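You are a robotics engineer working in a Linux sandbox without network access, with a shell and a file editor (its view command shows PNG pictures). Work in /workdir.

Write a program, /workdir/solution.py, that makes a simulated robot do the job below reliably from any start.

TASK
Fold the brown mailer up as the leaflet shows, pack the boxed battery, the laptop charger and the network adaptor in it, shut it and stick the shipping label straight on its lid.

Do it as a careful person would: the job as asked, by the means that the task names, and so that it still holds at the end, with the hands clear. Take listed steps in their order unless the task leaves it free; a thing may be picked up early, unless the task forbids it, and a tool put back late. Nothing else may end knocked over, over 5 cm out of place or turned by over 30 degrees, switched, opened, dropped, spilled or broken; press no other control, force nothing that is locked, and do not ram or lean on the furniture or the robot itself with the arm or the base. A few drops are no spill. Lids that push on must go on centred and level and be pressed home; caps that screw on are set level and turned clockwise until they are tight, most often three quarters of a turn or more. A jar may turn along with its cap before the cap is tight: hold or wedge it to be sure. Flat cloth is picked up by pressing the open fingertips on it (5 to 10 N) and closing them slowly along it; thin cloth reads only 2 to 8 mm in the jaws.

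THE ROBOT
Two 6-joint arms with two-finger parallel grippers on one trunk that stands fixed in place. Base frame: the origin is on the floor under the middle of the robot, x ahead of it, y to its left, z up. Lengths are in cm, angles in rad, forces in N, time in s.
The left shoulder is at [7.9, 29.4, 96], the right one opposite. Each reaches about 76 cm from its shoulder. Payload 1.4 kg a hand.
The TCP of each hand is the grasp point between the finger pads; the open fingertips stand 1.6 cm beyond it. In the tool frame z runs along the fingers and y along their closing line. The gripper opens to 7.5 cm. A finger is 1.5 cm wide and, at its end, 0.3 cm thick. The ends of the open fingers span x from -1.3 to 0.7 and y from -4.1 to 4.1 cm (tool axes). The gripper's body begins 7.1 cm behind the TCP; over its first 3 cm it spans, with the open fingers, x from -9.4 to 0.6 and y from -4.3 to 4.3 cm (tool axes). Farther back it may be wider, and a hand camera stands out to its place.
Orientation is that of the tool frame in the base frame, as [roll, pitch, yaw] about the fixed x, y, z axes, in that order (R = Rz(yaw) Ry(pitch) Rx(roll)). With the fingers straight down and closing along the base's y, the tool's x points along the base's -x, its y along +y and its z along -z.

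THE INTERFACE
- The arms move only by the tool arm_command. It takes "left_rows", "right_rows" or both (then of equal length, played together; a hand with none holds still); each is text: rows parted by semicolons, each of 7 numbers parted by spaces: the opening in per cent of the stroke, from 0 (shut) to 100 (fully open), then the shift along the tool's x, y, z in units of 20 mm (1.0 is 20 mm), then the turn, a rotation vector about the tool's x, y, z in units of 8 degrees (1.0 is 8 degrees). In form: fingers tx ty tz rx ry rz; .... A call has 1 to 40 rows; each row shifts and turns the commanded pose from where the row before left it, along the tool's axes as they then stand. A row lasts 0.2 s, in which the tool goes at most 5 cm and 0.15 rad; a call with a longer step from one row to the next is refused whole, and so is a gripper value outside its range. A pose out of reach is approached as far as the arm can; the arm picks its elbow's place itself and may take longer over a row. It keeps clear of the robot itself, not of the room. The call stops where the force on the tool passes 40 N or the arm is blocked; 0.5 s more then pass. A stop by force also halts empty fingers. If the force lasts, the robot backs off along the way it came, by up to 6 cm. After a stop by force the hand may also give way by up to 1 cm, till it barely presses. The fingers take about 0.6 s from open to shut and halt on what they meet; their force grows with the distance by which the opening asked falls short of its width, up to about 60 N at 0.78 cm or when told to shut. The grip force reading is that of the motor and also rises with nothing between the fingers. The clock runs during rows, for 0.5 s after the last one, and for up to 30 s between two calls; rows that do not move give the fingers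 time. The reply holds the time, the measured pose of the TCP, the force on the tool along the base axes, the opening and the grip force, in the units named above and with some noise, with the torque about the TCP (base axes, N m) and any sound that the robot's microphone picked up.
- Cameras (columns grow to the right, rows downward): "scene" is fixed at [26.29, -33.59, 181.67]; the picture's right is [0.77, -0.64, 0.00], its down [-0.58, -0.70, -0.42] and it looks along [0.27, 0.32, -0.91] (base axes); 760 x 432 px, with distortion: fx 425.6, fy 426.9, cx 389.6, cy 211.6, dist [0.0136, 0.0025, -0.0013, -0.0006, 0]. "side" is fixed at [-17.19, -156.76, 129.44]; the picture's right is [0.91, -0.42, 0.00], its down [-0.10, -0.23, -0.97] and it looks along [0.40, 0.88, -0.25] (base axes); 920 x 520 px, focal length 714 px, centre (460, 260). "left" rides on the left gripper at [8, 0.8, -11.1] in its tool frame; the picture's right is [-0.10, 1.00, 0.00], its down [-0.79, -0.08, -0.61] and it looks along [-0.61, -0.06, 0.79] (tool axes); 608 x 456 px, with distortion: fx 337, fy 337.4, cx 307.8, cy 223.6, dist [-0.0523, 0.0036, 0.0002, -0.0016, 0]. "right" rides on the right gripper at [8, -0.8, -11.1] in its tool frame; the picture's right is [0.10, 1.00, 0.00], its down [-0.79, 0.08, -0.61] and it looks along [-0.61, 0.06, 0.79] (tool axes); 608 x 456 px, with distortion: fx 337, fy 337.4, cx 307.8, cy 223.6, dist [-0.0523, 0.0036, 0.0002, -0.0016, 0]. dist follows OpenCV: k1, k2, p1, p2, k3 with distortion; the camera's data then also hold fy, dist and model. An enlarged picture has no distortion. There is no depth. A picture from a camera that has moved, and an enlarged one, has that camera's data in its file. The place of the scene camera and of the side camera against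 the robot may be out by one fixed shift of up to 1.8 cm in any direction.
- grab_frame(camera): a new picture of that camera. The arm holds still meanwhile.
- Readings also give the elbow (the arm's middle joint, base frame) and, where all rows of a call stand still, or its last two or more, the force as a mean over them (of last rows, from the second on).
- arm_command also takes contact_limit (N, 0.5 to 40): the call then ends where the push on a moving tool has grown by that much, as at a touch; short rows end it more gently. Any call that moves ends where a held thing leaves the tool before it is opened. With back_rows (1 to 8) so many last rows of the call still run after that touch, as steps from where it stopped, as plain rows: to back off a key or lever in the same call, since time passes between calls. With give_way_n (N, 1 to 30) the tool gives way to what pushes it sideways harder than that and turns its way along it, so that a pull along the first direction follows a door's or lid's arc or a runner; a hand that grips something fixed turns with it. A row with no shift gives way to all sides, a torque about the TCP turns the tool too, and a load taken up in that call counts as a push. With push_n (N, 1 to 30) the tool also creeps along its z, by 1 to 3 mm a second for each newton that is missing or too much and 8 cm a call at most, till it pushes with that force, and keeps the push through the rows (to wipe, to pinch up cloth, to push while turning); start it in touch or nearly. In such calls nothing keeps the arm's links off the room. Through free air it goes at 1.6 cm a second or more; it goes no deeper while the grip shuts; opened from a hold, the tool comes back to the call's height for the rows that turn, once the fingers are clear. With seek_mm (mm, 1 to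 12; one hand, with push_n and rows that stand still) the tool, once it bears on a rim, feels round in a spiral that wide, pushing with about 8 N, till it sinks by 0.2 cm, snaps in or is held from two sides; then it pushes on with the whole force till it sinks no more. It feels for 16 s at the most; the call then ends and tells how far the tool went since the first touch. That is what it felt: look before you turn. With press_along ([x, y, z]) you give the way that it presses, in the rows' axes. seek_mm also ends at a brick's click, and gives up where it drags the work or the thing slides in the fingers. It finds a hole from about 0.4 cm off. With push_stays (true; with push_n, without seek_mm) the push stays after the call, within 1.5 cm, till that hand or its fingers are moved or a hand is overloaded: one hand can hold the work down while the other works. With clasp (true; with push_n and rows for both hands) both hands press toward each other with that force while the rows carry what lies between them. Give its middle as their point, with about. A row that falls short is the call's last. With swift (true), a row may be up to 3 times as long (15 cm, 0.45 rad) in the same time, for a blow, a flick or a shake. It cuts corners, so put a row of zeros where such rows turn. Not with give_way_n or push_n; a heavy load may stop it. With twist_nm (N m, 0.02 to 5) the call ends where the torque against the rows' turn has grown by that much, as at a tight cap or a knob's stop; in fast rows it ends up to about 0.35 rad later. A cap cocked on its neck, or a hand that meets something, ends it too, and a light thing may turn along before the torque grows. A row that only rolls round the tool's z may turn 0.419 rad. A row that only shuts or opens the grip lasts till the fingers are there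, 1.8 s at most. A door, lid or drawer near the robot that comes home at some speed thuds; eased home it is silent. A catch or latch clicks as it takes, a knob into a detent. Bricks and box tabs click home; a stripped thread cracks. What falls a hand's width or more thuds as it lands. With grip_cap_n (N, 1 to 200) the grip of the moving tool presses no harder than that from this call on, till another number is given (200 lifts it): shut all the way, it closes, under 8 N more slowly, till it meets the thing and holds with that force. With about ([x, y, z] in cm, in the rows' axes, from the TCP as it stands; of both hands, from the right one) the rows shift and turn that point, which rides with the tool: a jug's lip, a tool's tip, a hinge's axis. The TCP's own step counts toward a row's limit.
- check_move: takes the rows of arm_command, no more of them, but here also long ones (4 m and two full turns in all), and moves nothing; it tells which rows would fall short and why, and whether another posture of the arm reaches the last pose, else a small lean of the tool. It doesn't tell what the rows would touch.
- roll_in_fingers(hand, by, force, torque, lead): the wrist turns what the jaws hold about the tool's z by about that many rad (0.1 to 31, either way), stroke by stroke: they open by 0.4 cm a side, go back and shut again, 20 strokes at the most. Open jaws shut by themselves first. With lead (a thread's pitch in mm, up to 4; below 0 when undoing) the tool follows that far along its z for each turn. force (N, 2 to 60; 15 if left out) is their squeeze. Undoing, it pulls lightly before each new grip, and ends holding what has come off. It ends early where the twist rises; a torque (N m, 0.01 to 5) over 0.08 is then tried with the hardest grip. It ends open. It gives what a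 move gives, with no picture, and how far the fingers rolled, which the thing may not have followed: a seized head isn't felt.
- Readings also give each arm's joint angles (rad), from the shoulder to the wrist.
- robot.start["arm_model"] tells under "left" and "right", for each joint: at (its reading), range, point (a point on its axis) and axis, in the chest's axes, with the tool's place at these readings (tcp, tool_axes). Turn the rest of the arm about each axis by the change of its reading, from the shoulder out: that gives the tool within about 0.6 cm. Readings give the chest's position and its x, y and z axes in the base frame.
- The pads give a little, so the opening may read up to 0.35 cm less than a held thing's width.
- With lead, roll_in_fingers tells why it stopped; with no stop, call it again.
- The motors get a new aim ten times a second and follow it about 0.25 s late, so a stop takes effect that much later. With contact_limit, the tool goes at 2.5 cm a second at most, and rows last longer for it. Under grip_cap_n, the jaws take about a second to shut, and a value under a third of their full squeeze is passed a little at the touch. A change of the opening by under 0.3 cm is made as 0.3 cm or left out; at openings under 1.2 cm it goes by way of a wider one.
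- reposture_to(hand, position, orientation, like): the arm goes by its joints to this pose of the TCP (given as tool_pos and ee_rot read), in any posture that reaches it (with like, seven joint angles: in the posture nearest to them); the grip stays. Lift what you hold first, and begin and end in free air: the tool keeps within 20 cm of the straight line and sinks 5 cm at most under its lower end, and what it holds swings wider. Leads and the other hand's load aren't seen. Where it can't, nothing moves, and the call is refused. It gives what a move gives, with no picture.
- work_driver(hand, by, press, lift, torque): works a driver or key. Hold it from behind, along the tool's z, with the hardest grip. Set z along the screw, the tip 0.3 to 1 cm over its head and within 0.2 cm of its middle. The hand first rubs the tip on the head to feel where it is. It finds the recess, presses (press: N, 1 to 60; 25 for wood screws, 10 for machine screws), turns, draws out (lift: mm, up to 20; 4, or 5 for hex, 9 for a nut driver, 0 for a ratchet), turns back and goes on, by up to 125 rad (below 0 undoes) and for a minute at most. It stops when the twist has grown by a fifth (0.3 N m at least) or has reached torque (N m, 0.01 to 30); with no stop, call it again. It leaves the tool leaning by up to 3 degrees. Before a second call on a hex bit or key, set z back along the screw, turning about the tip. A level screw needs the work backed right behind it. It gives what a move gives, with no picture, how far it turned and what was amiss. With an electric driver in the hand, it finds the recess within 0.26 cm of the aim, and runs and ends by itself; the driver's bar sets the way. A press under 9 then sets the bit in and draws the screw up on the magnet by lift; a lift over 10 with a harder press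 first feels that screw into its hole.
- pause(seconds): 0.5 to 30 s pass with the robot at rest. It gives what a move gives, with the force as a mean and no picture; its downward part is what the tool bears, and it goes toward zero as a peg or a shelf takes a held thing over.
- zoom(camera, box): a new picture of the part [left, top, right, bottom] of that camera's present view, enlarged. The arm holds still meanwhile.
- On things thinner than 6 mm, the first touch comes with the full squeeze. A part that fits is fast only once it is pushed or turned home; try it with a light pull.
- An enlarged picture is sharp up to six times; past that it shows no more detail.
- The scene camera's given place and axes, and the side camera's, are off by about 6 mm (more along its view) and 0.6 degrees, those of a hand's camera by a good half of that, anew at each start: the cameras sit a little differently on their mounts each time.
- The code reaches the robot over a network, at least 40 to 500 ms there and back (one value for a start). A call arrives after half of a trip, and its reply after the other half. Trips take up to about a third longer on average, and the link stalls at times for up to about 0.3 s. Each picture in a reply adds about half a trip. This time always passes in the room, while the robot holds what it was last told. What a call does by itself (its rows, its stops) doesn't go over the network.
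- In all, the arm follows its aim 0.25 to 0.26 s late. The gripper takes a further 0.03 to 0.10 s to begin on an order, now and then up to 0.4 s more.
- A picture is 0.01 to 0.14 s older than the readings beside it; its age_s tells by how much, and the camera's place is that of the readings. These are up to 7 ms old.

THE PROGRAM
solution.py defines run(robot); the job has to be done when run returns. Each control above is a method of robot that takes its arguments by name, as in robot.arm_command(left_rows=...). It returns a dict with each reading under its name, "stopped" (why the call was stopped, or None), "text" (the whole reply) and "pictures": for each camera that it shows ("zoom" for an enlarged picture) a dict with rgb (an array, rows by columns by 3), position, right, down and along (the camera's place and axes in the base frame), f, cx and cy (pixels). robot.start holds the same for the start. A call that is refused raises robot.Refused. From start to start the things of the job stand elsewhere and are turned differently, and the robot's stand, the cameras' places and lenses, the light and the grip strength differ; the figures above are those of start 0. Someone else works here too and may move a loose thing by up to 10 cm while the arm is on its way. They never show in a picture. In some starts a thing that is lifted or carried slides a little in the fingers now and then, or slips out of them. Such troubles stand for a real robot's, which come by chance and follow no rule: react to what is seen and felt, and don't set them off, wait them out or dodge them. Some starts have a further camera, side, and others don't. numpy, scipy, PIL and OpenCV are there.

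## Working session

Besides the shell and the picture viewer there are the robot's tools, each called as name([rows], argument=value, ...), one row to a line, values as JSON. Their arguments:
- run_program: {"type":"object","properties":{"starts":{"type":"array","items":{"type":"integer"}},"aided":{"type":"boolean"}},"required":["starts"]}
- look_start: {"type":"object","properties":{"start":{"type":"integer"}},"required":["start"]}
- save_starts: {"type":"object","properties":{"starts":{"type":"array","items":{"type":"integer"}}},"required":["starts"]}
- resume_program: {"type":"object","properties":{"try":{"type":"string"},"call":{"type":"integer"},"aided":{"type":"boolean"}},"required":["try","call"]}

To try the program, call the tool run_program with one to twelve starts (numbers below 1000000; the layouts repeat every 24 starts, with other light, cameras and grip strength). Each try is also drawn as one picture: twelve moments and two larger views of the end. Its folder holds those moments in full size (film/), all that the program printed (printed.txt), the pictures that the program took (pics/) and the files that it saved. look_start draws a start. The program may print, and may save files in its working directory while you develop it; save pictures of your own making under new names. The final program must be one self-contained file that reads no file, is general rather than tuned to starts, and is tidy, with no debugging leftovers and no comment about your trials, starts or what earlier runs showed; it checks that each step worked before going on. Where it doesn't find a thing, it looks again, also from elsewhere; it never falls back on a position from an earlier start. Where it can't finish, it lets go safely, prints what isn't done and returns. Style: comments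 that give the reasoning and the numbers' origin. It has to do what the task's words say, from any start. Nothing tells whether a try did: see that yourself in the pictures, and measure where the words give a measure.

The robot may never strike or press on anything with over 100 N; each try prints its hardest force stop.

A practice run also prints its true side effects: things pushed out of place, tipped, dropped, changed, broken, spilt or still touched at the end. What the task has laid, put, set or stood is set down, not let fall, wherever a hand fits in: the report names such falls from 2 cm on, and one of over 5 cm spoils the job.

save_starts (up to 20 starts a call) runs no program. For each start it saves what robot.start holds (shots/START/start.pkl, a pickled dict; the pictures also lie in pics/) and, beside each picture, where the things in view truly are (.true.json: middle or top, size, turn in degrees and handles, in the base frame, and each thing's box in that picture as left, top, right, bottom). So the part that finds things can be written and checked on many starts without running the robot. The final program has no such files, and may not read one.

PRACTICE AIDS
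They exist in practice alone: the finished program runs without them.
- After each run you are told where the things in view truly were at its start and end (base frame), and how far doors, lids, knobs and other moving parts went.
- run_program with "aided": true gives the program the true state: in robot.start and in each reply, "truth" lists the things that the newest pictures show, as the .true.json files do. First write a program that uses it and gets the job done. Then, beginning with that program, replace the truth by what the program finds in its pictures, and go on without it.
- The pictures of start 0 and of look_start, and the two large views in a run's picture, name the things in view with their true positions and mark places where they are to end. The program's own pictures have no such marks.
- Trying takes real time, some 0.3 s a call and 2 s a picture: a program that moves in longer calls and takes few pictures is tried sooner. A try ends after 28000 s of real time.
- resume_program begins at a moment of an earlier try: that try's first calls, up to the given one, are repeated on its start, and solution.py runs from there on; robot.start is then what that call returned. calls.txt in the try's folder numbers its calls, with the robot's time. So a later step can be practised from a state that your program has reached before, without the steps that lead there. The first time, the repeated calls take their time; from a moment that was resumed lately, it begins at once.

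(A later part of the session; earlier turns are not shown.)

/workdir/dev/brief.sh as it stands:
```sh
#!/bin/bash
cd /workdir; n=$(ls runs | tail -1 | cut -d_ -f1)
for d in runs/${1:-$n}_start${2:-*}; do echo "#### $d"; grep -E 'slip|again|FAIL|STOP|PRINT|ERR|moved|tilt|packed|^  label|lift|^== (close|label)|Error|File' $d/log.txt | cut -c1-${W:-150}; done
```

run_program(starts=[1,6,7,8,11], aided=true)

```text
start 1: the program ran to its end; ended at 551 s after 270 calls; force stops 0; side effects: none; picture: runs/131_start1/film.png
truly, at the start (base frame, cm): brown mailer middle [47.5, -4.1, 74.1], turned -110.0 degrees; boxed battery middle [57.1, 28.3, 74.8], turned 23.0 degrees; brown mailer inside top [47.9, -4.3, 74.3], turned -110.0 degrees; laptop charger middle [47.9, 43.0, 75.1], turned 1.0 degrees; network adaptor middle [30.8, -29.4, 74.8], turned 145.0 degrees; shipping label middle [55.2, -39.1, 81.5], turned -70.0 degrees; brown mailer right front ear middle [35.4, -12.6, 74.1], turned to -0.0 degrees (shut 90.0, open 0.0); brown mailer left front ear middle [43.8, 10.2, 74.1], turned to -0.0 degrees (shut 90.0, open 0.0); brown mailer right wall top middle [41.3, -21.0, 74.1], turned to 0.0 degrees (shut 90.0, open 0.0); brown mailer right outer wall middle [42.6, -17.3, 74.1], turned to -0.0 degrees (shut 90.0, open 0.0); brown mailer right inner wall middle [39.9, -24.6, 74.1], turned to 0.0 degrees (shut 90.0, open 0.0); brown mailer front wall middle [39.5, -1.2, 74.1], turned to -0.0 degrees (shut 90.0, open 0.0); brown mailer left outer wall middle [52.3, 9.0, 74.1], turned to -0.0 degrees (shut 90.0, open 0.0); brown mailer right back ear middle [51.2, -18.4, 74.1], turned to 0.0 degrees (shut 90.0, open 0.0); brown mailer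 left wall top middle [53.7, 12.8, 74.1], turned to 0.0 degrees (shut 90.0, open 0.0); brown mailer left inner wall middle [55.1, 16.4, 74.1], turned to 0.0 degrees (shut 90.0, open 0.0)
truly, at the end (base frame, cm): brown mailer middle [42.5, 1.2, 74.1], turned -90.0 degrees; boxed battery middle [56.8, 6.9, 74.8], turned -89.0 degrees; brown mailer inside top [42.9, 1.2, 74.3], turned -90.0 degrees; laptop charger middle [47.2, 48.2, 75.1], turned 1.0 degrees; network adaptor middle [30.8, -29.4, 74.8], turned 145.0 degrees; shipping label middle [55.2, -39.1, 81.5], turned -70.0 degrees; brown mailer left front ear middle [37.1, 13.4, 77.6], turned to -1.1 degrees (shut 90.0, open 0.0); brown mailer right front ear middle [36.9, -10.9, 77.6], turned to -1.1 degrees (shut 90.0, open 0.0); brown mailer left inner wall middle [42.6, 23.1, 74.2], turned to 0.3 degrees (shut 90.0, open 0.0); brown mailer left lid wing middle [48.4, 13.0, 86.0], turned to 0.1 degrees (shut 90.0, open 0.0); brown mailer right inner wall middle [42.3, -20.7, 74.2], turned to 0.0 degrees (shut 90.0, open 0.0); brown mailer right lid wing middle [48.3, -10.7, 86.0], turned to 0.1 degrees (shut 90.0, open 0.0); brown mailer left wall top middle [42.6, 19.2, 74.2], turned to -0.4 degrees (shut 90.0, open 0.0); brown mailer right wall top middle [42.3, -16.8, 74.2], turned to 0.1 degrees (shut 90.0, open 0.0); brown mailer left outer wall middle [42.6, 15.2, 74.2], turned to 0.0 degrees (shut 90.0, open 0.0); brown mailer right outer wall middle [42.4, -12.8, 74.1], turned to -0.0 degrees (shut 90.0, open 0.0)
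truly, parts that move: brown mailer right front ear turns from 90 (shut) to 0 (open) degrees: -0 at the start, -6.7 to -0 on the way, -1.1 at the end; brown mailer left front ear turns from 90 (shut) to 0 (open) degrees: -0 at the start, -6.7 to -0 on the way, -1.1 at the end; brown mailer right wall top turns from 90 (shut) to 0 (open) degrees: 0 at the start, 0 to 0.1 on the way, 0.1 at the end; brown mailer right outer wall turns from 90 (shut) to 0 (open) degrees: -0 at the start, -0 to 2.7 on the way, -0 at the end; brown mailer right inner wall turns from 90 (shut) to 0 (open) degrees: 0 at the start, 0 to 0 on the way, 0 at the end; brown mailer front wall turns from 90 (shut) to 0 (open) degrees: -0 at the start, -0.8 to 139.8 on the way, 81.4 at the end; brown mailer left outer wall turns from 90 (shut) to 0 (open) degrees: -0 at the start, -0.1 to 4.6 on the way, 0 at the end; brown mailer right back ear turns from 90 (shut) to 0 (open) degrees: 0 at the start, -28.5 to 0 on the way, -11.3 at the end

start 6: the program ran to its end; ended at 717 s after 306 calls; force stops 0; side effects: sp box lid is still touched; sp box right dust is still touched; picture: runs/131_start6/film.png
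truly, at the start (base frame, cm): brown mailer middle [43.8, 8.6, 74.1], turned -87.0 degrees; boxed battery middle [59.6, 38.1, 74.8], turned -166.0 degrees; brown mailer inside top [44.2, 8.6, 74.3], turned -87.0 degrees; laptop charger middle [43.3, 39.9, 75.1], turned 39.0 degrees; network adaptor middle [48.9, -24.1, 74.8], turned 16.0 degrees; shipping label middle [63.5, -37.6, 81.5], turned -79.0 degrees; brown mailer left inner wall middle [42.8, 30.4, 74.1], turned to 0.0 degrees (shut 90.0, open 0.0); brown mailer left wall top middle [43.0, 26.6, 74.1], turned to 0.0 degrees (shut 90.0, open 0.0); brown mailer left front ear middle [34.9, 20.4, 74.1], turned to -0.0 degrees (shut 90.0, open 0.0); brown mailer right inner wall middle [44.8, -13.3, 74.1], turned to 0.0 degrees (shut 90.0, open 0.0); brown mailer left outer wall middle [43.2, 22.6, 74.1], turned to -0.0 degrees (shut 90.0, open 0.0); brown mailer right wall top middle [44.6, -9.4, 74.1], turned to 0.0 degrees (shut 90.0, open 0.0); label feeder middle [67.9, -36.7, 77.7], turned -79.0 degrees
truly, at the end (base frame, cm): brown mailer middle [41.8, 2.6, 74.2], turned -91.0 degrees; boxed battery middle [59.2, 45.2, 74.8], turned 135.0 degrees; brown mailer inside top [42.2, 2.6, 74.3], turned -91.0 degrees; laptop charger middle [42.0, 47.9, 75.1], turned 89.0 degrees; network adaptor middle [47.8, -38.8, 74.8], turned 1.0 degrees; shipping label middle [63.5, -37.6, 81.5], turned -79.0 degrees; brown mailer right lid wing middle [45.4, -9.3, 86.0], turned to 0.8 degrees (shut 90.0, open 0.0); brown mailer lid middle [45.8, 2.5, 86.2], turned to -0.1 degrees (shut 90.0, open 0.0); brown mailer right back ear middle [46.6, -9.6, 77.7], turned to -11.8 degrees (shut 90.0, open 0.0); brown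 mailer tuck flap middle [45.1, 2.5, 94.2], turned to 0.4 degrees (shut 90.0, open 0.0); brown mailer back wall middle [46.4, 2.5, 77.8], turned to 94.7 degrees (shut 90.0, open 0.0); brown mailer right front ear middle [36.1, -9.4, 77.6], turned to -1.1 degrees (shut 90.0, open 0.0); brown mailer right outer wall middle [41.5, -11.4, 74.2], turned to 0.1 degrees (shut 90.0, open 0.0); brown mailer right wall top middle [41.4, -15.4, 74.2], turned to -0.0 degrees (shut 90.0, open 0.0); brown mailer front wall middle [36.4, 2.8, 77.7], turned to 81.1 degrees (shut 90.0, open 0.0); brown mailer right inner wall middle [41.3, -19.2, 74.2], turned to 0.0 degrees (shut 90.0, open 0.0)
truly, parts that move: brown mailer left inner wall turns from 90 (shut) to 0 (open) degrees: 0 at the start, -0.1 to 0.4 on the way, 0.3 at the end; brown mailer left wall top turns from 90 (shut) to 0 (open) degrees: 0 at the start, -0.4 to 0.4 on the way, 0.4 at the end; brown mailer left front ear turns from 90 (shut) to 0 (open) degrees: -0 at the start, -10.9 to 163.4 on the way, 94 at the end; brown mailer right inner wall turns from 90 (shut) to 0 (open) degrees: 0 at the start, 0 to 0 on the way, 0 at the end; brown mailer left outer wall turns from 90 (shut) to 0 (open) degrees: -0 at the start, -0.5 to 4.8 on the way, 0 at the end; brown mailer right wall top turns from 90 (shut) to 0 (open) degrees: 0 at the start, 0 to 0 on the way, -0 at the end; brown mailer left back ear turns from 90 (shut) to 0 (open) degrees: 0 at the start, -28.9 to 39.6 on the way, 20.3 at the end; brown mailer front wall turns from 90 (shut) to 0 (open) degrees: -0 at the start, -0.4 to 140.4 on the way, 81.1 at the end

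start 7: the program ran to its end; ended at 1891 s after 771 calls; force stops 0; side effects: none; picture: runs/131_start7/film.png
truly, at the start (base frame, cm): brown mailer middle [47.3, 6.5, 74.1], turned -113.0 degrees; boxed battery middle [64.9, 27.1, 74.8], turned -83.0 degrees; brown mailer inside top [47.6, 6.3, 74.3], turned -113.0 degrees; laptop charger middle [47.2, 35.8, 75.1], turned 17.0 degrees; network adaptor middle [57.1, -28.1, 74.8], turned -5.0 degrees; shipping label middle [67.7, -26.7, 81.5], turned -126.0 degrees; brown mailer right inner wall middle [38.7, -13.7, 74.1], turned to 0.0 degrees (shut 90.0, open 0.0); brown mailer right wall top middle [40.2, -10.1, 74.1], turned to 0.0 degrees (shut 90.0, open 0.0); brown mailer right front ear middle [34.8, -1.4, 74.1], turned to -0.0 degrees (shut 90.0, open 0.0); brown mailer right outer wall middle [41.8, -6.4, 74.1], turned to -0.0 degrees (shut 90.0, open 0.0); brown mailer right back ear middle [50.2, -8.0, 74.1], turned to 0.0 degrees (shut 90.0, open 0.0); brown mailer front wall middle [39.4, 9.8, 74.1], turned to -0.0 degrees (shut 90.0, open 0.0); brown mailer right lid wing middle [58.1, -11.0, 74.1], turned to 0.0 degrees (shut 90.0, open 0.0); brown mailer back wall middle [55.2, 3.1, 74.1], turned to -0.0 degrees (shut 90.0, open 0.0); brown mailer lid middle [62.9, -0.2, 74.1], turned to -0.0 degrees (shut 90.0, open 0.0); brown mailer left front ear middle [44.3, 20.9, 74.1], turned to -0.0 degrees (shut 90.0, open 0.0)
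truly, at the end (base frame, cm): brown mailer middle [40.9, 1.2, 74.1], turned -88.0 degrees; boxed battery middle [40.7, 1.5, 75.1], turned -88.0 degrees; brown mailer inside top [41.3, 1.2, 74.3], turned -88.0 degrees; laptop charger middle [40.6, 3.8, 77.1], turned -89.0 degrees; network adaptor middle [41.7, -3.6, 76.8], turned 2.0 degrees; shipping label middle [40.8, 0.3, 81.4], turned -87.0 degrees; brown mailer left wall top middle [40.5, 11.2, 81.4], turned to 92.0 degrees (shut 90.0, open 0.0); brown mailer right wall top middle [41.2, -8.9, 81.5], turned to 89.6 degrees (shut 90.0, open 0.0); brown mailer left front ear middle [37.8, 11.1, 77.7], turned to 89.4 degrees (shut 90.0, open 0.0); brown mailer right front ear middle [38.5, -8.9, 77.7], turned to 89.4 degrees (shut 90.0, open 0.0); brown mailer left outer wall middle [40.5, 11.5, 77.8], turned to 89.6 degrees (shut 90.0, open 0.0); brown mailer right outer wall middle [41.3, -9.2, 77.8], turned to 89.6 degrees (shut 90.0, open 0.0); brown mailer left lid wing middle [40.8, 10.4, 78.6], turned to 89.2 degrees (shut 90.0, open 0.0); brown mailer left inner wall middle [40.6, 10.8, 77.9], turned to 87.4 degrees (shut 90.0, open 0.0); brown mailer right inner wall middle [41.2, -8.5, 77.9], turned to 89.8 degrees (shut 90.0, open 0.0); brown mailer right lid wing middle [41.5, -8.1, 78.6], turned to 89.2 degrees (shut 90.0, open 0.0)
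truly, parts that move: brown mailer right inner wall turns from 90 (shut) to 0 (open) degrees: 0 at the start, -0.1 to 112.2 on the way, 89.8 at the end; brown mailer right wall top turns from 90 (shut) to 0 (open) degrees: 0 at the start, -0.5 to 94.4 on the way, 89.6 at the end; brown mailer right front ear turns from 90 (shut) to 0 (open) degrees: -0 at the start, -6.7 to 152.5 on the way, 89.4 at the end; brown mailer right outer wall turns from 90 (shut) to 0 (open) degrees: -0 at the start, -0.1 to 90.3 on the way, 89.6 at the end; brown mailer right back ear turns from 90 (shut) to 0 (open) degrees: 0 at the start, -29.5 to 154.6 on the way, 89.4 at the end; brown mailer front wall turns from 90 (shut) to 0 (open) degrees: -0 at the start, -1.2 to 139.7 on the way, 89.3 at the end; brown mailer right lid wing turns from 90 (shut) to 0 (open) degrees: 0 at the start, -0.8 to 134 on the way, 89.2 at the end; brown mailer back wall turns from 90 (shut) to 0 (open) degrees: -0 at the start, -0 to 149 on the way, 91 at the end

start 8: the program ran to its end; ended at 511 s after 246 calls; force stops 0; side effects: sp box is still touched; picture: runs/131_start8/film.png
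truly, at the start (base frame, cm): brown mailer middle [31.4, 4.0, 74.1], turned -106.0 degrees; boxed battery middle [50.7, 36.2, 74.8], turned 78.0 degrees; brown mailer inside top [31.8, 3.9, 74.3], turned -106.0 degrees; laptop charger middle [37.3, 41.3, 75.1], turned -82.0 degrees; network adaptor middle [28.9, -42.4, 74.8], turned -94.0 degrees; shipping label middle [52.6, -27.8, 81.5], turned -69.0 degrees; brown mailer left outer wall middle [35.2, 17.5, 74.1], turned to -0.0 degrees (shut 90.0, open 0.0); brown mailer left wall top middle [36.3, 21.3, 74.1], turned to 0.0 degrees (shut 90.0, open 0.0); brown mailer left inner wall middle [37.3, 25.0, 74.1], turned to 0.0 degrees (shut 90.0, open 0.0); brown mailer left front ear middle [26.6, 18.0, 74.1], turned to -0.0 degrees (shut 90.0, open 0.0); brown mailer left back ear middle [42.8, 13.4, 74.1], turned to 0.0 degrees (shut 90.0, open 0.0); brown mailer front wall middle [23.2, 6.3, 74.1], turned to -0.0 degrees (shut 90.0, open 0.0); brown mailer left lid wing middle [50.8, 10.8, 74.1], turned to 0.0 degrees (shut 90.0, open 0.0); brown mailer back wall middle [39.6, 1.7, 74.1], turned to -0.0 degrees (shut 90.0, open 0.0); brown mailer lid middle [47.7, -0.6, 74.1], turned to -0.0 degrees (shut 90.0, open 0.0); brown mailer right front ear middle [20.0, -5.4, 74.1], turned to -0.0 degrees (shut 90.0, open 0.0)
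truly, at the end (base frame, cm): brown mailer middle [40.0, 2.3, 74.1], turned -83.0 degrees; boxed battery middle [50.7, 36.2, 74.8], turned 78.0 degrees; brown mailer inside top [40.4, 2.3, 74.3], turned -83.0 degrees; laptop charger middle [36.8, 45.4, 75.1], turned -180.0 degrees; network adaptor middle [28.9, -42.4, 74.8], turned -94.0 degrees; shipping label middle [52.6, -27.8, 81.5], turned -69.0 degrees; brown mailer left outer wall middle [38.2, 16.2, 74.2], turned to 0.5 degrees (shut 90.0, open 0.0); brown mailer left back ear middle [46.8, 15.4, 74.3], turned to 0.2 degrees (shut 90.0, open 0.0); brown mailer left front ear middle [30.1, 13.2, 74.3], turned to -0.2 degrees (shut 90.0, open 0.0); brown mailer left wall top middle [37.7, 20.1, 74.2], turned to -0.1 degrees (shut 90.0, open 0.0); brown mailer back wall middle [48.5, 3.4, 74.3], turned to 2.1 degrees (shut 90.0, open 0.0); brown mailer front wall middle [31.5, 1.2, 74.3], turned to 1.9 degrees (shut 90.0, open 0.0); brown mailer left inner wall middle [37.2, 24.0, 74.3], turned to -0.0 degrees (shut 90.0, open 0.0); brown mailer left lid wing middle [55.1, 16.2, 74.4], turned to -1.2 degrees (shut 90.0, open 0.0); brown mailer lid middle [56.8, 4.5, 74.4], turned to -2.1 degrees (shut 90.0, open 0.0); brown mailer right back ear middle [49.9, -8.7, 74.3], turned to 0.1 degrees (shut 90.0, open 0.0)
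truly, parts that move: brown mailer left outer wall turns from 90 (shut) to 0 (open) degrees: -0 at the start, -0 to 6.1 on the way, 0.5 at the end; brown mailer left wall top turns from 90 (shut) to 0 (open) degrees: 0 at the start, -0.1 to 0 on the way, -0.1 at the end; brown mailer left inner wall turns from 90 (shut) to 0 (open) degrees: 0 at the start, 0 to 0 on the way, -0 at the end; brown mailer left front ear turns from 90 (shut) to 0 (open) degrees: -0 at the start, -11.8 to 1.4 on the way, -0.2 at the end; brown mailer left back ear turns from 90 (shut) to 0 (open) degrees: 0 at the start, 0 to 0.2 on the way, 0.2 at the end; brown mailer front wall turns from 90 (shut) to 0 (open) degrees: -0 at the start, -0.8 to 11 on the way, 1.9 at the end; brown mailer left lid wing turns from 90 (shut) to 0 (open) degrees: 0 at the start, -1.5 to 0.1 on the way, -1.2 at the end; brown mailer back wall turns from 90 (shut) to 0 (open) degrees: -0 at the start, -0 to 44.3 on the way, 2.1 at the end

start 11: the program ran to its end; ended at 1830 s after 840 calls; force stops 0; side effects: none; picture: runs/131_start11/film.png
truly, at the start (base frame, cm): brown mailer middle [40.3, -12.5, 74.1], turned 32.0 degrees; boxed battery middle [54.7, 27.2, 74.8], turned 155.0 degrees; brown mailer inside top [40.1, -12.2, 74.3], turned 32.0 degrees; laptop charger middle [30.5, 31.7, 75.1], turned -147.0 degrees; network adaptor middle [26.5, -31.5, 74.8], turned 41.0 degrees; shipping label middle [43.4, -39.2, 81.5], turned -81.0 degrees; brown mailer tuck flap middle [27.1, 8.7, 74.1], turned to -0.0 degrees (shut 90.0, open 0.0); brown mailer lid middle [31.4, 1.9, 74.1], turned to -0.0 degrees (shut 90.0, open 0.0); brown mailer left front ear middle [34.4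, -26.0, 74.1], turned to -0.0 degrees (shut 90.0, open 0.0); brown mailer left outer wall middle [28.4, -19.9, 74.1], turned to -0.0 degrees (shut 90.0, open 0.0); brown mailer left wall top middle [25.0, -22.0, 74.1], turned to -0.0 degrees (shut 90.0, open 0.0); brown mailer left lid wing middle [21.3, -4.5, 74.1], turned to 0.0 degrees (shut 90.0, open 0.0); brown mailer front wall middle [44.8, -19.7, 74.1], turned to -0.0 degrees (shut 90.0, open 0.0); brown mailer left back ear middle [25.6, -11.8, 74.1], turned to 0.0 degrees (shut 90.0, open 0.0); brown mailer left inner wall middle [21.7, -24.0, 74.1], turned to -0.0 degrees (shut 90.0, open 0.0); brown mailer back wall middle [35.8, -5.2, 74.1], turned to -0.0 degrees (shut 90.0, open 0.0)
truly, at the end (base frame, cm): brown mailer middle [37.4, 2.4, 74.1], turned -90.0 degrees; boxed battery middle [37.6, 2.4, 75.1], turned 90.0 degrees; brown mailer inside top [37.8, 2.4, 74.3], turned -90.0 degrees; laptop charger middle [37.7, 4.9, 77.1], turned 89.0 degrees; network adaptor middle [38.2, -3.0, 76.8], turned 180.0 degrees; shipping label middle [37.3, 0.9, 81.4], turned -89.0 degrees; label feeder middle [47.8, -38.4, 77.7], turned -81.0 degrees; brown mailer left wall top middle [37.4, 12.5, 81.5], turned to 89.5 degrees (shut 90.0, open 0.0); brown mailer left front ear middle [34.6, 12.5, 77.7], turned to 89.4 degrees (shut 90.0, open 0.0); brown mailer left outer wall middle [37.4, 12.8, 77.8], turned to 89.6 degrees (shut 90.0, open 0.0); brown mailer left lid wing middle [37.7, 11.7, 78.6], turned to 89.2 degrees (shut 90.0, open 0.0); brown mailer left inner wall middle [37.4, 12.1, 77.9], turned to 90.0 degrees (shut 90.0, open 0.0); brown mailer left back ear middle [40.1, 12.5, 77.6], turned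 to 89.4 degrees (shut 90.0, open 0.0); brown mailer right wall top middle [37.4, -7.6, 81.5], turned to 89.9 degrees (shut 90.0, open 0.0); brown mailer right front ear middle [34.7, -7.6, 77.7], turned to 89.4 degrees (shut 90.0, open 0.0); brown mailer right outer wall middle [37.4, -7.9, 77.8], turned to 89.6 degrees (shut 90.0, open 0.0)
truly, parts that move: brown mailer tuck flap turns from 90 (shut) to 0 (open) degrees: -0 at the start, -3.4 to 129.9 on the way, 88.1 at the end; brown mailer lid turns from 90 (shut) to 0 (open) degrees: -0 at the start, -36.1 to 91.5 on the way, 91.5 at the end; brown mailer left front ear turns from 90 (shut) to 0 (open) degrees: -0 at the start, -7.3 to 146.3 on the way, 89.4 at the end; brown mailer left outer wall turns from 90 (shut) to 0 (open) degrees: -0 at the start, -0.1 to 90.4 on the way, 89.6 at the end; brown mailer left wall top turns from 90 (shut) to 0 (open) degrees: -0 at the start, -0.4 to 89.8 on the way, 89.5 at the end; brown mailer left lid wing turns from 90 (shut) to 0 (open) degrees: 0 at the start, -0.4 to 129.9 on the way, 89.2 at the end; brown mailer front wall turns from 90 (shut) to 0 (open) degrees: -0 at the start, -0.7 to 140 on the way, 89.3 at the end; brown mailer left back ear turns from 90 (shut) to 0 (open) degrees: 0 at the start, -28.5 to 141.2 on the way, 89.4 at the end
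```

```bash
cd /workdir; dev/brief.sh
```

```text
#### runs/131_start1
  see 90 moved -0.8 0.7 -4.0 
   slip
   slip
   again the battery is nowhere to be seen
FAIL ears Trouble('the battery is nowhere to be seen')
#### runs/131_start11
  see 90 moved -1.1 1.5 3.8 
  see 104 moved 2.5 -7.0 36.4 
  see 117 moved -0.8 -1.1 -0.1 
   slip
   slip
   slip
   again the charger is not between the fingers
  packed b [0.1 0.2 1.1] y0 t0 c [-2.5  0.3  3.1] y-1 t0 a [5.4 0.9 2.8] y-90 t0
  see 669 moved 0.2 1.2 0.1 
== close n796 t1718 p150 cpu72 37.3 2.3 -89 
     lift 8 6 -2.7
  label [ 1.5 -0.1  7.4] 1.0 3 [7.2 7.6]
== label n840 t1830 p157 cpu74 37.1 2.3 -90 
#### runs/131_start6
  see 90 moved -2.4 -0.7 -1.1 
   again the battery is not where it was
  see 264 moved 0.5 -0.1 5.9 lbe31/19
FAIL ears Trouble('could not fold in the left back ear')
#### runs/131_start7
   again stopped in row 1 (left hand): the held thing left the tool; the commanded pose is now the measured one
   again the adaptor is not between the fingers
  see 473 ERR -0.6 0.3 0.1 tilt 2 b89 ro89
  see 489 ERR -0.6 0.4 -0.4 tilt 2 b89 l-17/-22
  see 502 ERR -0.6 0.3 -0.2 f88
  see 507 ERR -0.6 0.4 -0.3 
  packed b [-0.4 -0.2  1.1] y0 t0 c [-2.7 -0.2  3.1] y-1 t0 a [4.8 0.7 2.8] y-90 t0
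  see 602 ERR -0.5 0.4 0.2 
  see 657 ERR -0.7 0.4 -0.2 fl85 rw76
== close n729 t1777 p140 cpu66 40.2 0.9 -89 
     lift 8 6 -1.4
  label [ 0.9 -0.1  7.4] 1.0 2 [7.2 7.6]
== label n771 t1891 p147 cpu68 40.3 0.7 -88 
#### runs/131_start8
  see 91 moved -2.5 -0.7 -4.7 
   slip
   slip
FAIL walls Trouble('could not raise the front wall')
```

```bash
cd /workdir; cut -c1-130 runs/131_start8/log.txt | head -48; echo; cut -c1-130 runs/131_start6/log.txt | tail -32; echo; cut -c1-130 runs/131_start1/log.txt | tail -42
```

```text
  edge 19.7 b -0.3 -0.1 -0.4; a -0.4 -0.2 -4.4; c 0.7 0.2 0.4; -0.0 -0.1 0.0
== ready n62 t107 p23 cpu6 30.4 3.6 -106 
   place 30.4 3.6 -106 -> 39.0 0.0 -82 1.0
   aside charger 36.5 40.2 98
   pick charger 1 est -0.2 0.1 0.3 true -0.3 0.1 0.8
    grip charger l [37.6 -4.6  0.8] lag [-0.1 -0.1 -0.1] F [ 0.  0. -1.] w4.38
   place 30.4 3.6 -106 -> 39.0 0.0 -82 1.0
   slide 13 13 1.5
    down l [12.9 12.5 -0.1] lag [-0.   0.1  0.2] F [ 0.  0. -5.] w0.00
    down r [12.9 12.8 -0. ] lag [ 0.  -0.3  0.1] F [-0. -1. -6.] w0.00
    slid l [13.4 14.1 -0.1] lag [-0.5 -1.6  0.2] F [-0.  1. -2.] w0.00
    slid r [13.2 12.3 -0.1] lag [-0.3  0.3  0.2] F [-1.  5. -4.] w0.00
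  see 91 moved -2.5 -0.7 -4.7 
   place 37.9 2.4 -87 -> 37.9 2.4 -87 1.0
    edge r [ 4.4 -9.9  0.5] lag [-0.5 -0.6 -0. ] F [-1.  6. -2.] w3.45
    a21 r [ 3.1 -5.   7.3] lag [ 0.9 -4.3 -0.9] F [ 0. -1.  2.] w3.40
   slip
    edge r [ 4.2 -9.8  0.4] lag [-0.3 -0.7  0. ] F [-0.  5. -1.] w3.45
    a21 r [ 4.3 -8.4  6. ] lag [-0.3 -0.9  0.3] F [-0.  9.  1.] w3.48
    a45 r [ 3.3 -0.4 12.1] lag [ 0.6 -5.1  0. ] F [-0. -0. -0.] w3.40
   slip
    edge r [ 4.2 -9.7  0.4] lag [-0.2 -0.8  0. ] F [-0.  5. -1.] w3.45
    a21 r [ 4.2 -8.2  6.2] lag [-0.3 -1.1  0.2] F [-0.  9.  0.] w3.48
    a45 r [ 4.1 -3.8 11.8] lag [-0.2 -1.6  0.3] F [-0.  5. -2.] w3.45
   SHORT 112 right hand out of reach, approached as far as the arm can: row 5 (row 5: the arm would meet the robot's body; short b
    under r [  5.3 -11.    2.5] lag [-0.3  0.4 -2. ] F [ -9.  25. -34.] w0.00
    apex r [ 6.7 -6.6  5.3] lag [-1.7  1.2  0.5] F [ -8.  22. -29.] w0.00
  see 138 f-11/0 b1
   place 38.4 2.2 -85 -> 38.4 2.2 -85 0.9
    edge r [ 4.1 -9.9  0.5] lag [-0.1 -0.6 -0.1] F [-0.  6. -2.] w3.45
    a21 r [ 4.  -8.3  6.5] lag [-0.1 -1.  -0.2] F [-1.  6. -0.] w3.45
    a45 r [ 3.9 -4.4 11.7] lag [-0.  -1.1  0.3] F [-0.  4. -1.] w3.45
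   SHORT 148 right hand out of reach, approached as far as the arm can: row 5 (row 5: the arm would meet the robot's body; short b
    under r [  5.4 -11.1   2.5] lag [-0.4  0.5 -2. ] F [ -9.  27. -36.] w0.00
    apex r [ 7.1 -7.4  4.8] lag [-2.1  2.   0.9] F [ -8.  24. -32.] w0.00
  see 174 f-11/0 b1
   place 38.8 2.2 -83 -> 38.8 2.2 -83 0.4
    edge r [ 4.1 -9.9  0.7] lag [-0.2 -0.6 -0.2] F [-0.  6. -3.] w3.45
    a21 r [ 4.1 -8.3  6.5] lag [-0.1 -1.  -0.1] F [-0.  5.  0.] w3.45
    a45 r [ 3.9 -4.1 11.5] lag [ 0.  -1.4  0.6] F [-0.  4. -0.] w3.45
   SHORT 184 right hand out of reach, approached as far as the arm can: row 5 (row 5: the arm would meet the robot's body; short b
    under r [  5.1 -11.1   2.9] lag [-0.1  0.5 -2.4] F [ -9.  29. -38.] w0.00
    apex r [ 7.8 -8.4  4.3] lag [-2.8  3.   1.4] F [ -8.  26. -37.] w0.00
  see 210 f-11/0 b2
   place 38.8 2.1 -83 -> 38.8 2.1 -83 0.6
    edge r [ 4.3 -9.9  0.4] lag [-0.4 -0.6  0. ] F [-0.  5. -1.] w3.45
    a21 r [ 4.3 -8.3  6.5] lag [-0.3 -1.  -0.1] F [-1.  5.  0.] w3.45
    a45 r [ 4.1 -4.1 11.6] lag [-0.1 -1.3  0.5] F [-0.  4. -0.] w3.42

  see 101 
   aside charger 43.1 39.3 41
   pick charger 1 est 0.3 0.0 0.3 true 0.4 -0.2 -1.2
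    grip charger l [37.1 -4.8  0.8] lag [ 0.2  0.2 -0.1] F [ 0.  0. -2.] w4.40
   aside battery 59.4 37.9 15
   pick battery 1 est -1.0 0.1 0.1 true -1.8 -0.3 -0.9
    grip battery l [38.  12.5  0.8] lag [-0.   0.1 -0.1] F [ 0.  0. -1.] w5.59
    edge r [  4.4 -10.1  -0.2] lag [-0.4 -0.4  0.6] F [-0.  5.  1.] w3.46
    a21 r [ 4.5 -8.9  6. ] lag [-0.6 -0.4  0.3] F [-1.  6.  1.] w3.46
    a45 r [ 4.3 -4.5 11.6] lag [-0.4 -0.9  0.5] F [-1.  5. -1.] w3.43
    under r [  5.  -11.3   0.3] lag [-0.   0.7  0.2] F [-0.  3. -2.] w0.00
    apex r [ 5.  -5.4  5.7] lag [-0.  -0.   0.1] F [-0.  4.  0.] w0.00
  see 164 f44 b12
    apex r [ 9.1 12.4 17.5] lag [-0.4  0.1  0.7] F [-1. -1.  1.] w0.00
  see 181 b18 l5
    apex r [ 4.1 -1.6  3.9] lag [-1.1  1.5  0.5] F [ -2.  -7. -12.] w0.00
  see 197 b85 l4 fl-1 lbe-15 rbe-10
    apex r [-3.2 -0.   3.8] lag [-0.8 -0.4  0.4] F [-0.  7. -9.] w0.00
  see 212 f83
== walls n215 t474 p48 cpu21 42.6 2.9 -97 
    apex l [ 7.6 -3.3  2. ] lag [0.5 0.9 0.1] F [-0. -1.  0.] w0.00
  see 233 lfe90
  see 246 f83
    apex l [9.7 4.6 2.6] lag [-1.7 -2.2 -0.5] F [-6.  0. -1.] w0.00
  see 264 moved 0.5 -0.1 5.9 lbe31/19
    apex l [9.6 5.4 3.1] lag [-1.5 -3.  -1. ] F [-6. -0. -1.] w0.00
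  see 278 lbe31/20
    apex l [9.3 5.6 3.3] lag [-1.2 -3.2 -1.2] F [-4. -1. -0.] w0.00
  see 292 lbe30/20
    apex l [9.2 5.7 3.5] lag [-1.1 -3.3 -1.4] F [-5.  0. -1.] w0.00
  see 306 lbe31/20
FAIL ears Trouble('could not fold in the left back ear')

  edge 25.3 b -0.1 -0.0 0.3; a -0.2 -0.4 -0.5; c -0.5 -0.8 0.4; -0.6 0.5 0.1
== ready n60 t116 p21 cpu6 47.5 -4.7 -110 
   place 47.5 -4.7 -110 -> 42.0 0.0 -89 3.0
   aside battery 57.2 27.5 23
   pick battery 1 est -0.1 0.1 0.2 true -0.2 -0.3 -0.7
    grip battery l [34.4 -1.7  0.9] lag [-0.3 -0.5 -0.2] F [-0. -0.  1.] w5.57
   place 47.5 -4.7 -110 -> 42.0 0.0 -89 3.0
   slide 11 11 3.8
    down l [12.9 12.6  0.3] lag [-0.  -0.1 -0.2] F [-1.  1. -6.] w0.00
    down r [12.9 12.4 -0.1] lag [-0.   0.2  0.2] F [ 0.  0. -5.] w0.00
    slid l [13.5 13.3 -0. ] lag [-0.6 -0.8  0.1] F [ 2. -4. -3.] w0.00
    slid r [11.9 12.1 -0.1] lag [1.  0.4 0.2] F [-3.  0. -4.] w0.00
  see 90 moved -0.8 0.7 -4.0 
    edge r [  4.5 -10.6   0.2] lag [-0.5  0.2  0.2] F [-0.  7. -2.] w3.46
    a21 r [ 3.6 -5.9  6.9] lag [ 0.3 -3.4 -0.6] F [-0.  1.  2.] w3.40
   slip
    edge r [  4.5 -10.6   0.2] lag [-0.6  0.2  0.2] F [-0.  7. -2.] w3.46
    a21 r [ 3.  -3.6  7.8] lag [ 1.  -5.7 -1.5] F [0. 2. 0.] w3.40
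   slip
    edge r [  4.6 -10.5   0.2] lag [-0.6 -0.   0.2] F [-0.  7. -2.] w3.46
    a21 r [ 5.  -8.8  5.9] lag [-1.  -0.5  0.5] F [-1. 10.  0.] w3.50
    a45 r [ 4.8 -4.9 11.9] lag [-0.8 -0.5  0.2] F [-1.  7. -4.] w3.46
    under r [  5.3 -11.5   0.1] lag [-0.3  0.9  0.4] F [-1.  3. -2.] w0.00
    apex r [ 5.  -5.5  5.8] lag [ 0.   0.1 -0. ] F [-0.  6. -1.] w0.00
  see 131 f43 b10
    apex r [ 9.3 12.7 17.6] lag [-0.6 -0.2  0.7] F [-1. -1.  1.] w0.00
  see 148 b19 l3
    apex r [ 4.1 -1.8  3.8] lag [-1.1  1.7  0.6] F [ -2.  -7. -11.] w0.00
  see 164 b85 l3 fl0 lbe-17/-11 rbe-10
    apex r [-3.2 -0.4  3.7] lag [-0.8  0.   0.5] F [ -0.   7. -10.] w0.00
  see 179 f81
== walls n182 t413 p38 cpu20 42.7 0.9 -91 
   aside charger 47.7 41.6 1
   pick charger 1 est 0.1 -0.2 -0.2 true -0.2 -0.5 -0.5
    grip charger l [41.8  5.1  0.4] lag [0.2 0.1 0.3] F [-0.  0. -0.] w4.39
   aside battery 56.5 31.8 44
   pick battery 1 est 0.2 0.1 -0.1 true -0.4 -0.3 -0.4
    grip battery l [31.9 13.6  0.8] lag [ 0.2 -0.1 -0.1] F [ 0.  1. -1.] w5.58
   again the battery is nowhere to be seen
FAIL ears Trouble('the battery is nowhere to be seen')
```

```bash
cd /workdir; cat src/53_items.py; sed -n 60,138p src/45_survey.py
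```

```text
# ---------------------------------------------------------------------------
# Handling the battery, the charger and the adaptor
# ---------------------------------------------------------------------------
GRIP_FORCE = 20  # enough for their weight, and gentle on the battery's carton
# The hand's camera sees the whole of an item from here (given in the frame of the grasp).
OVER_GRASP = pose(p=(4, 0, -12))


class Floor:
    """How far each point of the table lies from some parts and balls, seen from above."""

    def __init__(self, cell, parts, balls=()):
        self.table, free = cell.table, np.ones((280, 280), np.uint8)
        for slab, T in parts:
            cv2.fillConvexPoly(free, cv2.convexHull(self.pixels(apply(T, slab.corners))), 0)
        for ball in balls:
            cv2.circle(free, self.pixels(ball).tolist(), math.ceil(2 * ball[3]), 0, -1)
        self.map = cv2.distanceTransform(free, cv2.DIST_L2, 5) / 2

    @staticmethod
    def pixels(points):
        return np.int32(np.clip(np.round((points[..., :2] + (0, 70)) * 2), 0, 279))

    def gap(self, points):
        u, v = self.pixels(points).T
        return float(self.map[v, u].min())

    def inside(self, points):
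        """How far points lie from the table's edge."""
        x0, x1, y0, y1 = self.table
        return min((points[..., :2] - (x0, y0)).min(), ((x1, y1) - points[..., :2]).min())


def rim_of(parts):
    return np.vstack([apply(T, slab.rim) for slab, T in parts])


def other_items(cell, name):
    return [part for other, T in cell.items.items() if other != name for part in item_parts(other, T)]


def same_way_round(T, like):
    return T if T[:3, 0] @ like[:3, 0] > 0 else T @ flat_pose(0, 0, math.pi)


def locate(cell, name):
    """Look for an item where it was, and else all over the table."""
    if name in cell.items:
        last = cell.items.pop(name)
        view = cell.look_down(square_round(last, 22))
        mask_known(cell, view)
        T = find_item(view, name, last[:2, 3], 13)
        if T is not None:
            cell.items[name] = same_way_round(T, last)
            return
    if cell.pinching:
        unpinch(cell)
    look_for(cell, lambda: name in cell.items, lambda view: survey(cell, view, [name]))
    if name not in cell.items:
        raise Trouble("the %s is nowhere to be seen" % name)


def grasps(name):
    """Across the item's middle, with the fingertips 0.7 cm above its underside; a slight lean is best."""
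    return [(flat_pose(0, 0, turn) @ tool((0, 0, 0.7), (-lean, 0, 90)), abs(lean - 15) * 0.02)
            for lean in range(-10, 41, 10) for turn in (0, math.pi)]


def wide_enough(name):
    return min(100, (ITEM_SIZES[name][1] + 2.4) / STROKE)


def pick_options(cell, name, T):
    """(margin, side, grasp) for the ways in which an item that lies at T can be picked up."""
    options = []
    for side in SIDES:
        rate = cell.rater(side, wide_enough(name), [name])
        for G, cost in grasps(name):
            margin = rate([T @ G, shifted(T @ G, UP * 3), T @ G @ OVER_GRASP])
            if margin > 0.6:
                options.append((min(margin, 2.5) - cost, side, G))
    return sorted(options, key=lambda option: -option[0])


def trailing(side, point, way, turn):
    """Shut fingertips at a point, on their way over the table. As far as the reach allows they trail the wrist,
    which is 25.6 cm from them: ahead of it they would dig in."""
    out = (point - SHOULDER[side]) * (1, 1, 0)
    wrist = out + 8 * way
    back = (out - wrist * min(1, 47 / np.linalg.norm(wrist))) / 25.6
    down = math.sqrt(max(1 - back @ back, 0.2))
    return tool(point, frame(back - UP * down, -out) @ rot(UP * rad(turn)))


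def nudge(cell, name):
    """Push an item that can't be grasped where it lies a little way toward a place where it can."""
    T, (length, width, _) = cell.items[name], ITEM_SIZES[name]
    floor, best = Floor(cell, cell.fixtures() + mailer_parts(cell.B, cell.angles)), (0.3, None)
    for heading in np.radians(np.arange(0, 360, 30)):
        way = rot(UP * heading) @ X
        behind = 1 / max(abs(way[0]) / length * 2, abs(way[1]) / width * 2)
        after = T @ pose(p=way * 6)
        rim = rim_of(item_parts(name, after))
        if floor.inside(rim) < 2 or floor.gap(rim) < 1:
            continue
        points = apply(T, [UP * 0.6 - way * (behind + 2.5), UP * 0.6 + way * (6 - behind)])
        nearer = min(np.linalg.norm((T[:3, 3] - s)[:2]) for s in SHOULDER.values()) \
            - min(np.linalg.norm((after[:3, 3] - s)[:2]) for s in SHOULDER.values())
        worth = 0.1 * nearer + max([option[0] for option in pick_options(cell, name, after)], default=0)
        for side, turn in itertools.product(SIDES, (0, 90, -90)):
            poses = [trailing(side, point, T[:3, :3] @ way / 2, turn) for point in points]
            margin = cell.rater(side, 0, [name])([shifted(poses[0], UP * 4), *poses])
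            if margin > 0.5 and min(margin, 1.5) + worth > best[0]:
                best = (min(margin, 1.5) + worth, side, poses)
    if best[1] is None:
        raise Trouble("the %s is out of reach" % name)
    _, side, (start, end) = best
    cell.go(side, shifted(start, UP * 4), 0)
    cell.arms.move(side, [start, end, end, blend(end, start, 0.4), shifted(blend(end, start, 0.4), UP * 4)], 5)
    cell.go_home(side)


def pick_up(cell, name, side, G):
    """Grasp and lift an item, after a last look from close by."""
    arms, last = cell.arms, cell.items[name]
    cell.go(side, last @ G @ OVER_GRASP, wide_enough(name))
    T = find_item(cell.look_from(side), name, last[:2, 3], 4)
    if T is None or np.linalg.norm(same_way_round(T, last) - last) > 2.5:
        raise Trouble("the %s is not where it was" % name)
    cell.items[name] = same_way_round(T, last)
    T = cell.items[name] @ G
    arms.move(side, [T @ pose(p=-UP * 3)], 10)
    push = arms.settle(side)
    view = cell.look_from(side)
    audit_item(cell, "pick", [view], name, cell.items[name], refit_item([view], name, cell.items[name]))
    T = refit_item([view], name, cell.items[name]) @ G
    arms.move(side, [(T @ pose(p=-UP * 3), push)] * 2 + [(T, push)], 6)
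    if arms.lag(side)[2] < -0.9:
        raise Trouble("a finger has come down on the %s" % name)
    arms.set_opening(side, 0, 7, grip_cap_n=GRIP_FORCE)
    say(Hand(cell, side), "grip " + name)
    if min(abs(arms.width(side) + 0.15 - size) for size in ITEM_SIZES[name][1:]) > 0.5:
        raise Trouble("the %s is not between the fingers" % name)
    cell.holding = side
    del cell.items[name]
    arms.move(side, [shifted(T, UP * 2.8)], 6, carrying=True)


def as_load(name, G):
    return placed(inv(G), np.column_stack([rim_of(item_parts(name, pose()))[::2],
                                           np.full(len(ITEM_SLABS[name].rim[::2]), ITEM_SIZES[name][2] / 2)]))


def let_go(cell, side, opening):
    cell.holding = None
    cell.arms.set_opening(side, opening)
    cell.arms.move(side, [shifted(cell.arms.aim[side], UP * 9)], 7)


def put_aside(cell, name, busy, wanted):
    """Move an item to a handy place off the busy floor and, if that can be, off the floor that will be wanted."""
    T, options = cell.items[name], pick_options(cell, name, cell.items[name])
    if not options:
        return nudge(cell, name)
    taken = Floor(cell, cell.fixtures() + other_items(cell, name))
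    spots = []
    for x, y, yaw in itertools.product(range(24, 62, 3), range(-57, 58, 3), np.radians((0, 45, 90, 135))):
        spot = flat_pose(x, y, yaw, TABLE_Z)
        rim = rim_of(item_parts(name, spot))
        room = min(busy.gap(rim), taken.gap(rim) - 1.5, busy.inside(rim))
        if room > 2:
            spots.append((min(room, 4) + min(wanted.gap(rim), 2) - 0.05 * np.linalg.norm(spot - T), spot))
    for _, spot in sorted(spots, key=lambda spot: -spot[0])[:150]:
        # It has to be easy to pick up again.
        if max([option[0] for option in pick_options(cell, name, spot)], default=0) < 1.8:
            continue
        for (_, side, G), goal in itertools.product(options[:8], (spot, spot @ flat_pose(0, 0, math.pi))):
            if cell.rater(side, wide_enough(name), [name])([goal @ G, shifted(goal @ G, UP * 9)]) > 1:
                pick_up(cell, name, side, G)
                cell.go(side, shifted(goal @ G, UP * 2.8), margin=1.8, speed=14, load=as_load(name, G))
                cell.arms.move(side, [goal @ G] * 2, 5, carrying=True)
                let_go(cell, side, wide_enough(name))
                cell.items[name] = goal
                return cell.go_home(side)
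    raise Trouble("there is no place for the %s" % name)
def find_blank(view):
    pattern = [("card", [slab.outline for slab in SLABS.values()])]
    x, _ = search(view, pattern, TABLE_Z, TABLE_MIDDLE, 40, np.radians(np.arange(0, 360, 4)), 1.5)
    x, _ = fit_outline([view], blank_parts, "card", x, (2, 2, 0.1), (2.5, 1.2, 0.6))
    return flat_pose(*x, TABLE_Z) if view.agreement(blank_parts(x), "card", 0.6)[0] > 70 else None


def find_label(view, centre=TABLE_MIDDLE, half=55):
    """The white square that juts out from the dark feeder."""
    beside = [np.array([(s * 4.2, -1), (s * 6, -1), (s * 6, 10.4), (s * 4.2, 10.4)]) for s in (1, -1)]
    behind = np.array([(-6, 4.2), (6, 4.2), (6, 10.4), (-6, 10.4)])
    x, score = search(view, [("white", [LABEL.outline]), ("dark", beside + [behind])], LABEL_Z, centre, half,
                      np.radians(np.arange(0, 360, 6)), 2)

    def model(y):
        return [(LABEL, flat_pose(*y, LABEL_Z))]

    x, _ = fit_outline([view], model, "white", x, (1, 1, 0.1), (0.9, 0.5, 0.4))
    return flat_pose(*x, LABEL_Z) if score > 0.3 and view.agreement(model(x), "white", 0.35)[0] > 18 else None


def find_item(view, name, centre=TABLE_MIDDLE, half=55, z=TABLE_Z):
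    stuff, slab = ITEM_STUFF[name], ITEM_SLABS[name]
    x, score = search(view, [(stuff, [slab.outline])], z + ITEM_SIZES[name][2] * 0.7, centre, half,
                      np.radians(np.arange(0, 180, 6)), 3)

    def model(y):
        return item_parts(name, flat_pose(*y, z))

    x, _ = fit_outline([view], model, "thing", x, (1, 1, 0.15), (1.5, 1.0, 0.6, 0.5))
    good, share = view.agreement(model(x), "thing", 0.4)
    return flat_pose(*x, z) if score > 0.45 and share > 0.45 and good > len(slab.rim) * 0.4 else None


def refit_item(views, name, T):
    """An item's pose from pictures that may show only a part of it; T itself if they show too little."""
    def model(x):
        return item_parts(name, T @ pose(rot([0, x[3], x[4]]), x[:3]))

    x, _ = fit_outline(views, model, "thing", np.zeros(5), (1.2, 0.6, 0.3, 0.04, 0.05), (2.0, 1.2, 0.8, 0.5, 0.3))
    seen = sum(view.agreement(model(x), "thing", 0.25)[0] for view in views)
    return T @ flat_pose(x[0], x[1], x[4]) if seen > 8 else T


def mask_known(cell, view):
    """Leave out all that could be taken for an item."""
    x0, x1, y0, y1 = cell.table
    top = view.project([(x0, y0, TABLE_Z), (x1, y0, TABLE_Z), (x1, y1, TABLE_Z), (x0, y1, TABLE_Z)])
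    off_table = cv2.fillConvexPoly(np.ones_like(view.clear), np.int32(top), 0) > 0
    for stuff in ITEM_STUFF.values():
        view.maps[stuff][off_table] = -1
    cover(view, [(Slab(slab.outline, 0.1), pose(p=UP * TABLE_Z)) for slab, _ in cell.leaflet] + feeder_parts(cell.label))
    cover(view, [part for name, T in cell.items.items() for part in item_parts(name, T)])
    cover(view, [(block(19, 9.5, 2), cell.B @ pose(p=UP * 3))] if cell.packed else [])


def survey(cell, view, names):
    """Note where a picture of the table shows the named items."""
    mask_known(cell, view)
    for name in names:
        # A half hidden battery would pass for the adaptor.
        if name not in cell.items and (name != "adaptor" or "battery" in [*cell.items, *cell.packed]):
            T = find_item(view, name)
            if T is not None:
                cell.items[name] = T
                cover(view, item_parts(name, T))


def look_for(cell, found, examine):
    """Go over the table, as a whole and by halves, moving the arms about until they hide nothing."""
    for y in (36, 18, 50, 27):
        for side in sorted(SIDES, key=lambda s: -abs(cell.arms.aim[s][1, 3])):
            cell.go(side, home_pose(side, y), speed=25)
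        for middle in (None, 30, -30):
            examine(cell.look_down(middle and square_round(pose(p=(48, middle, TABLE_Z)), 30)))
            if found():
                return
```

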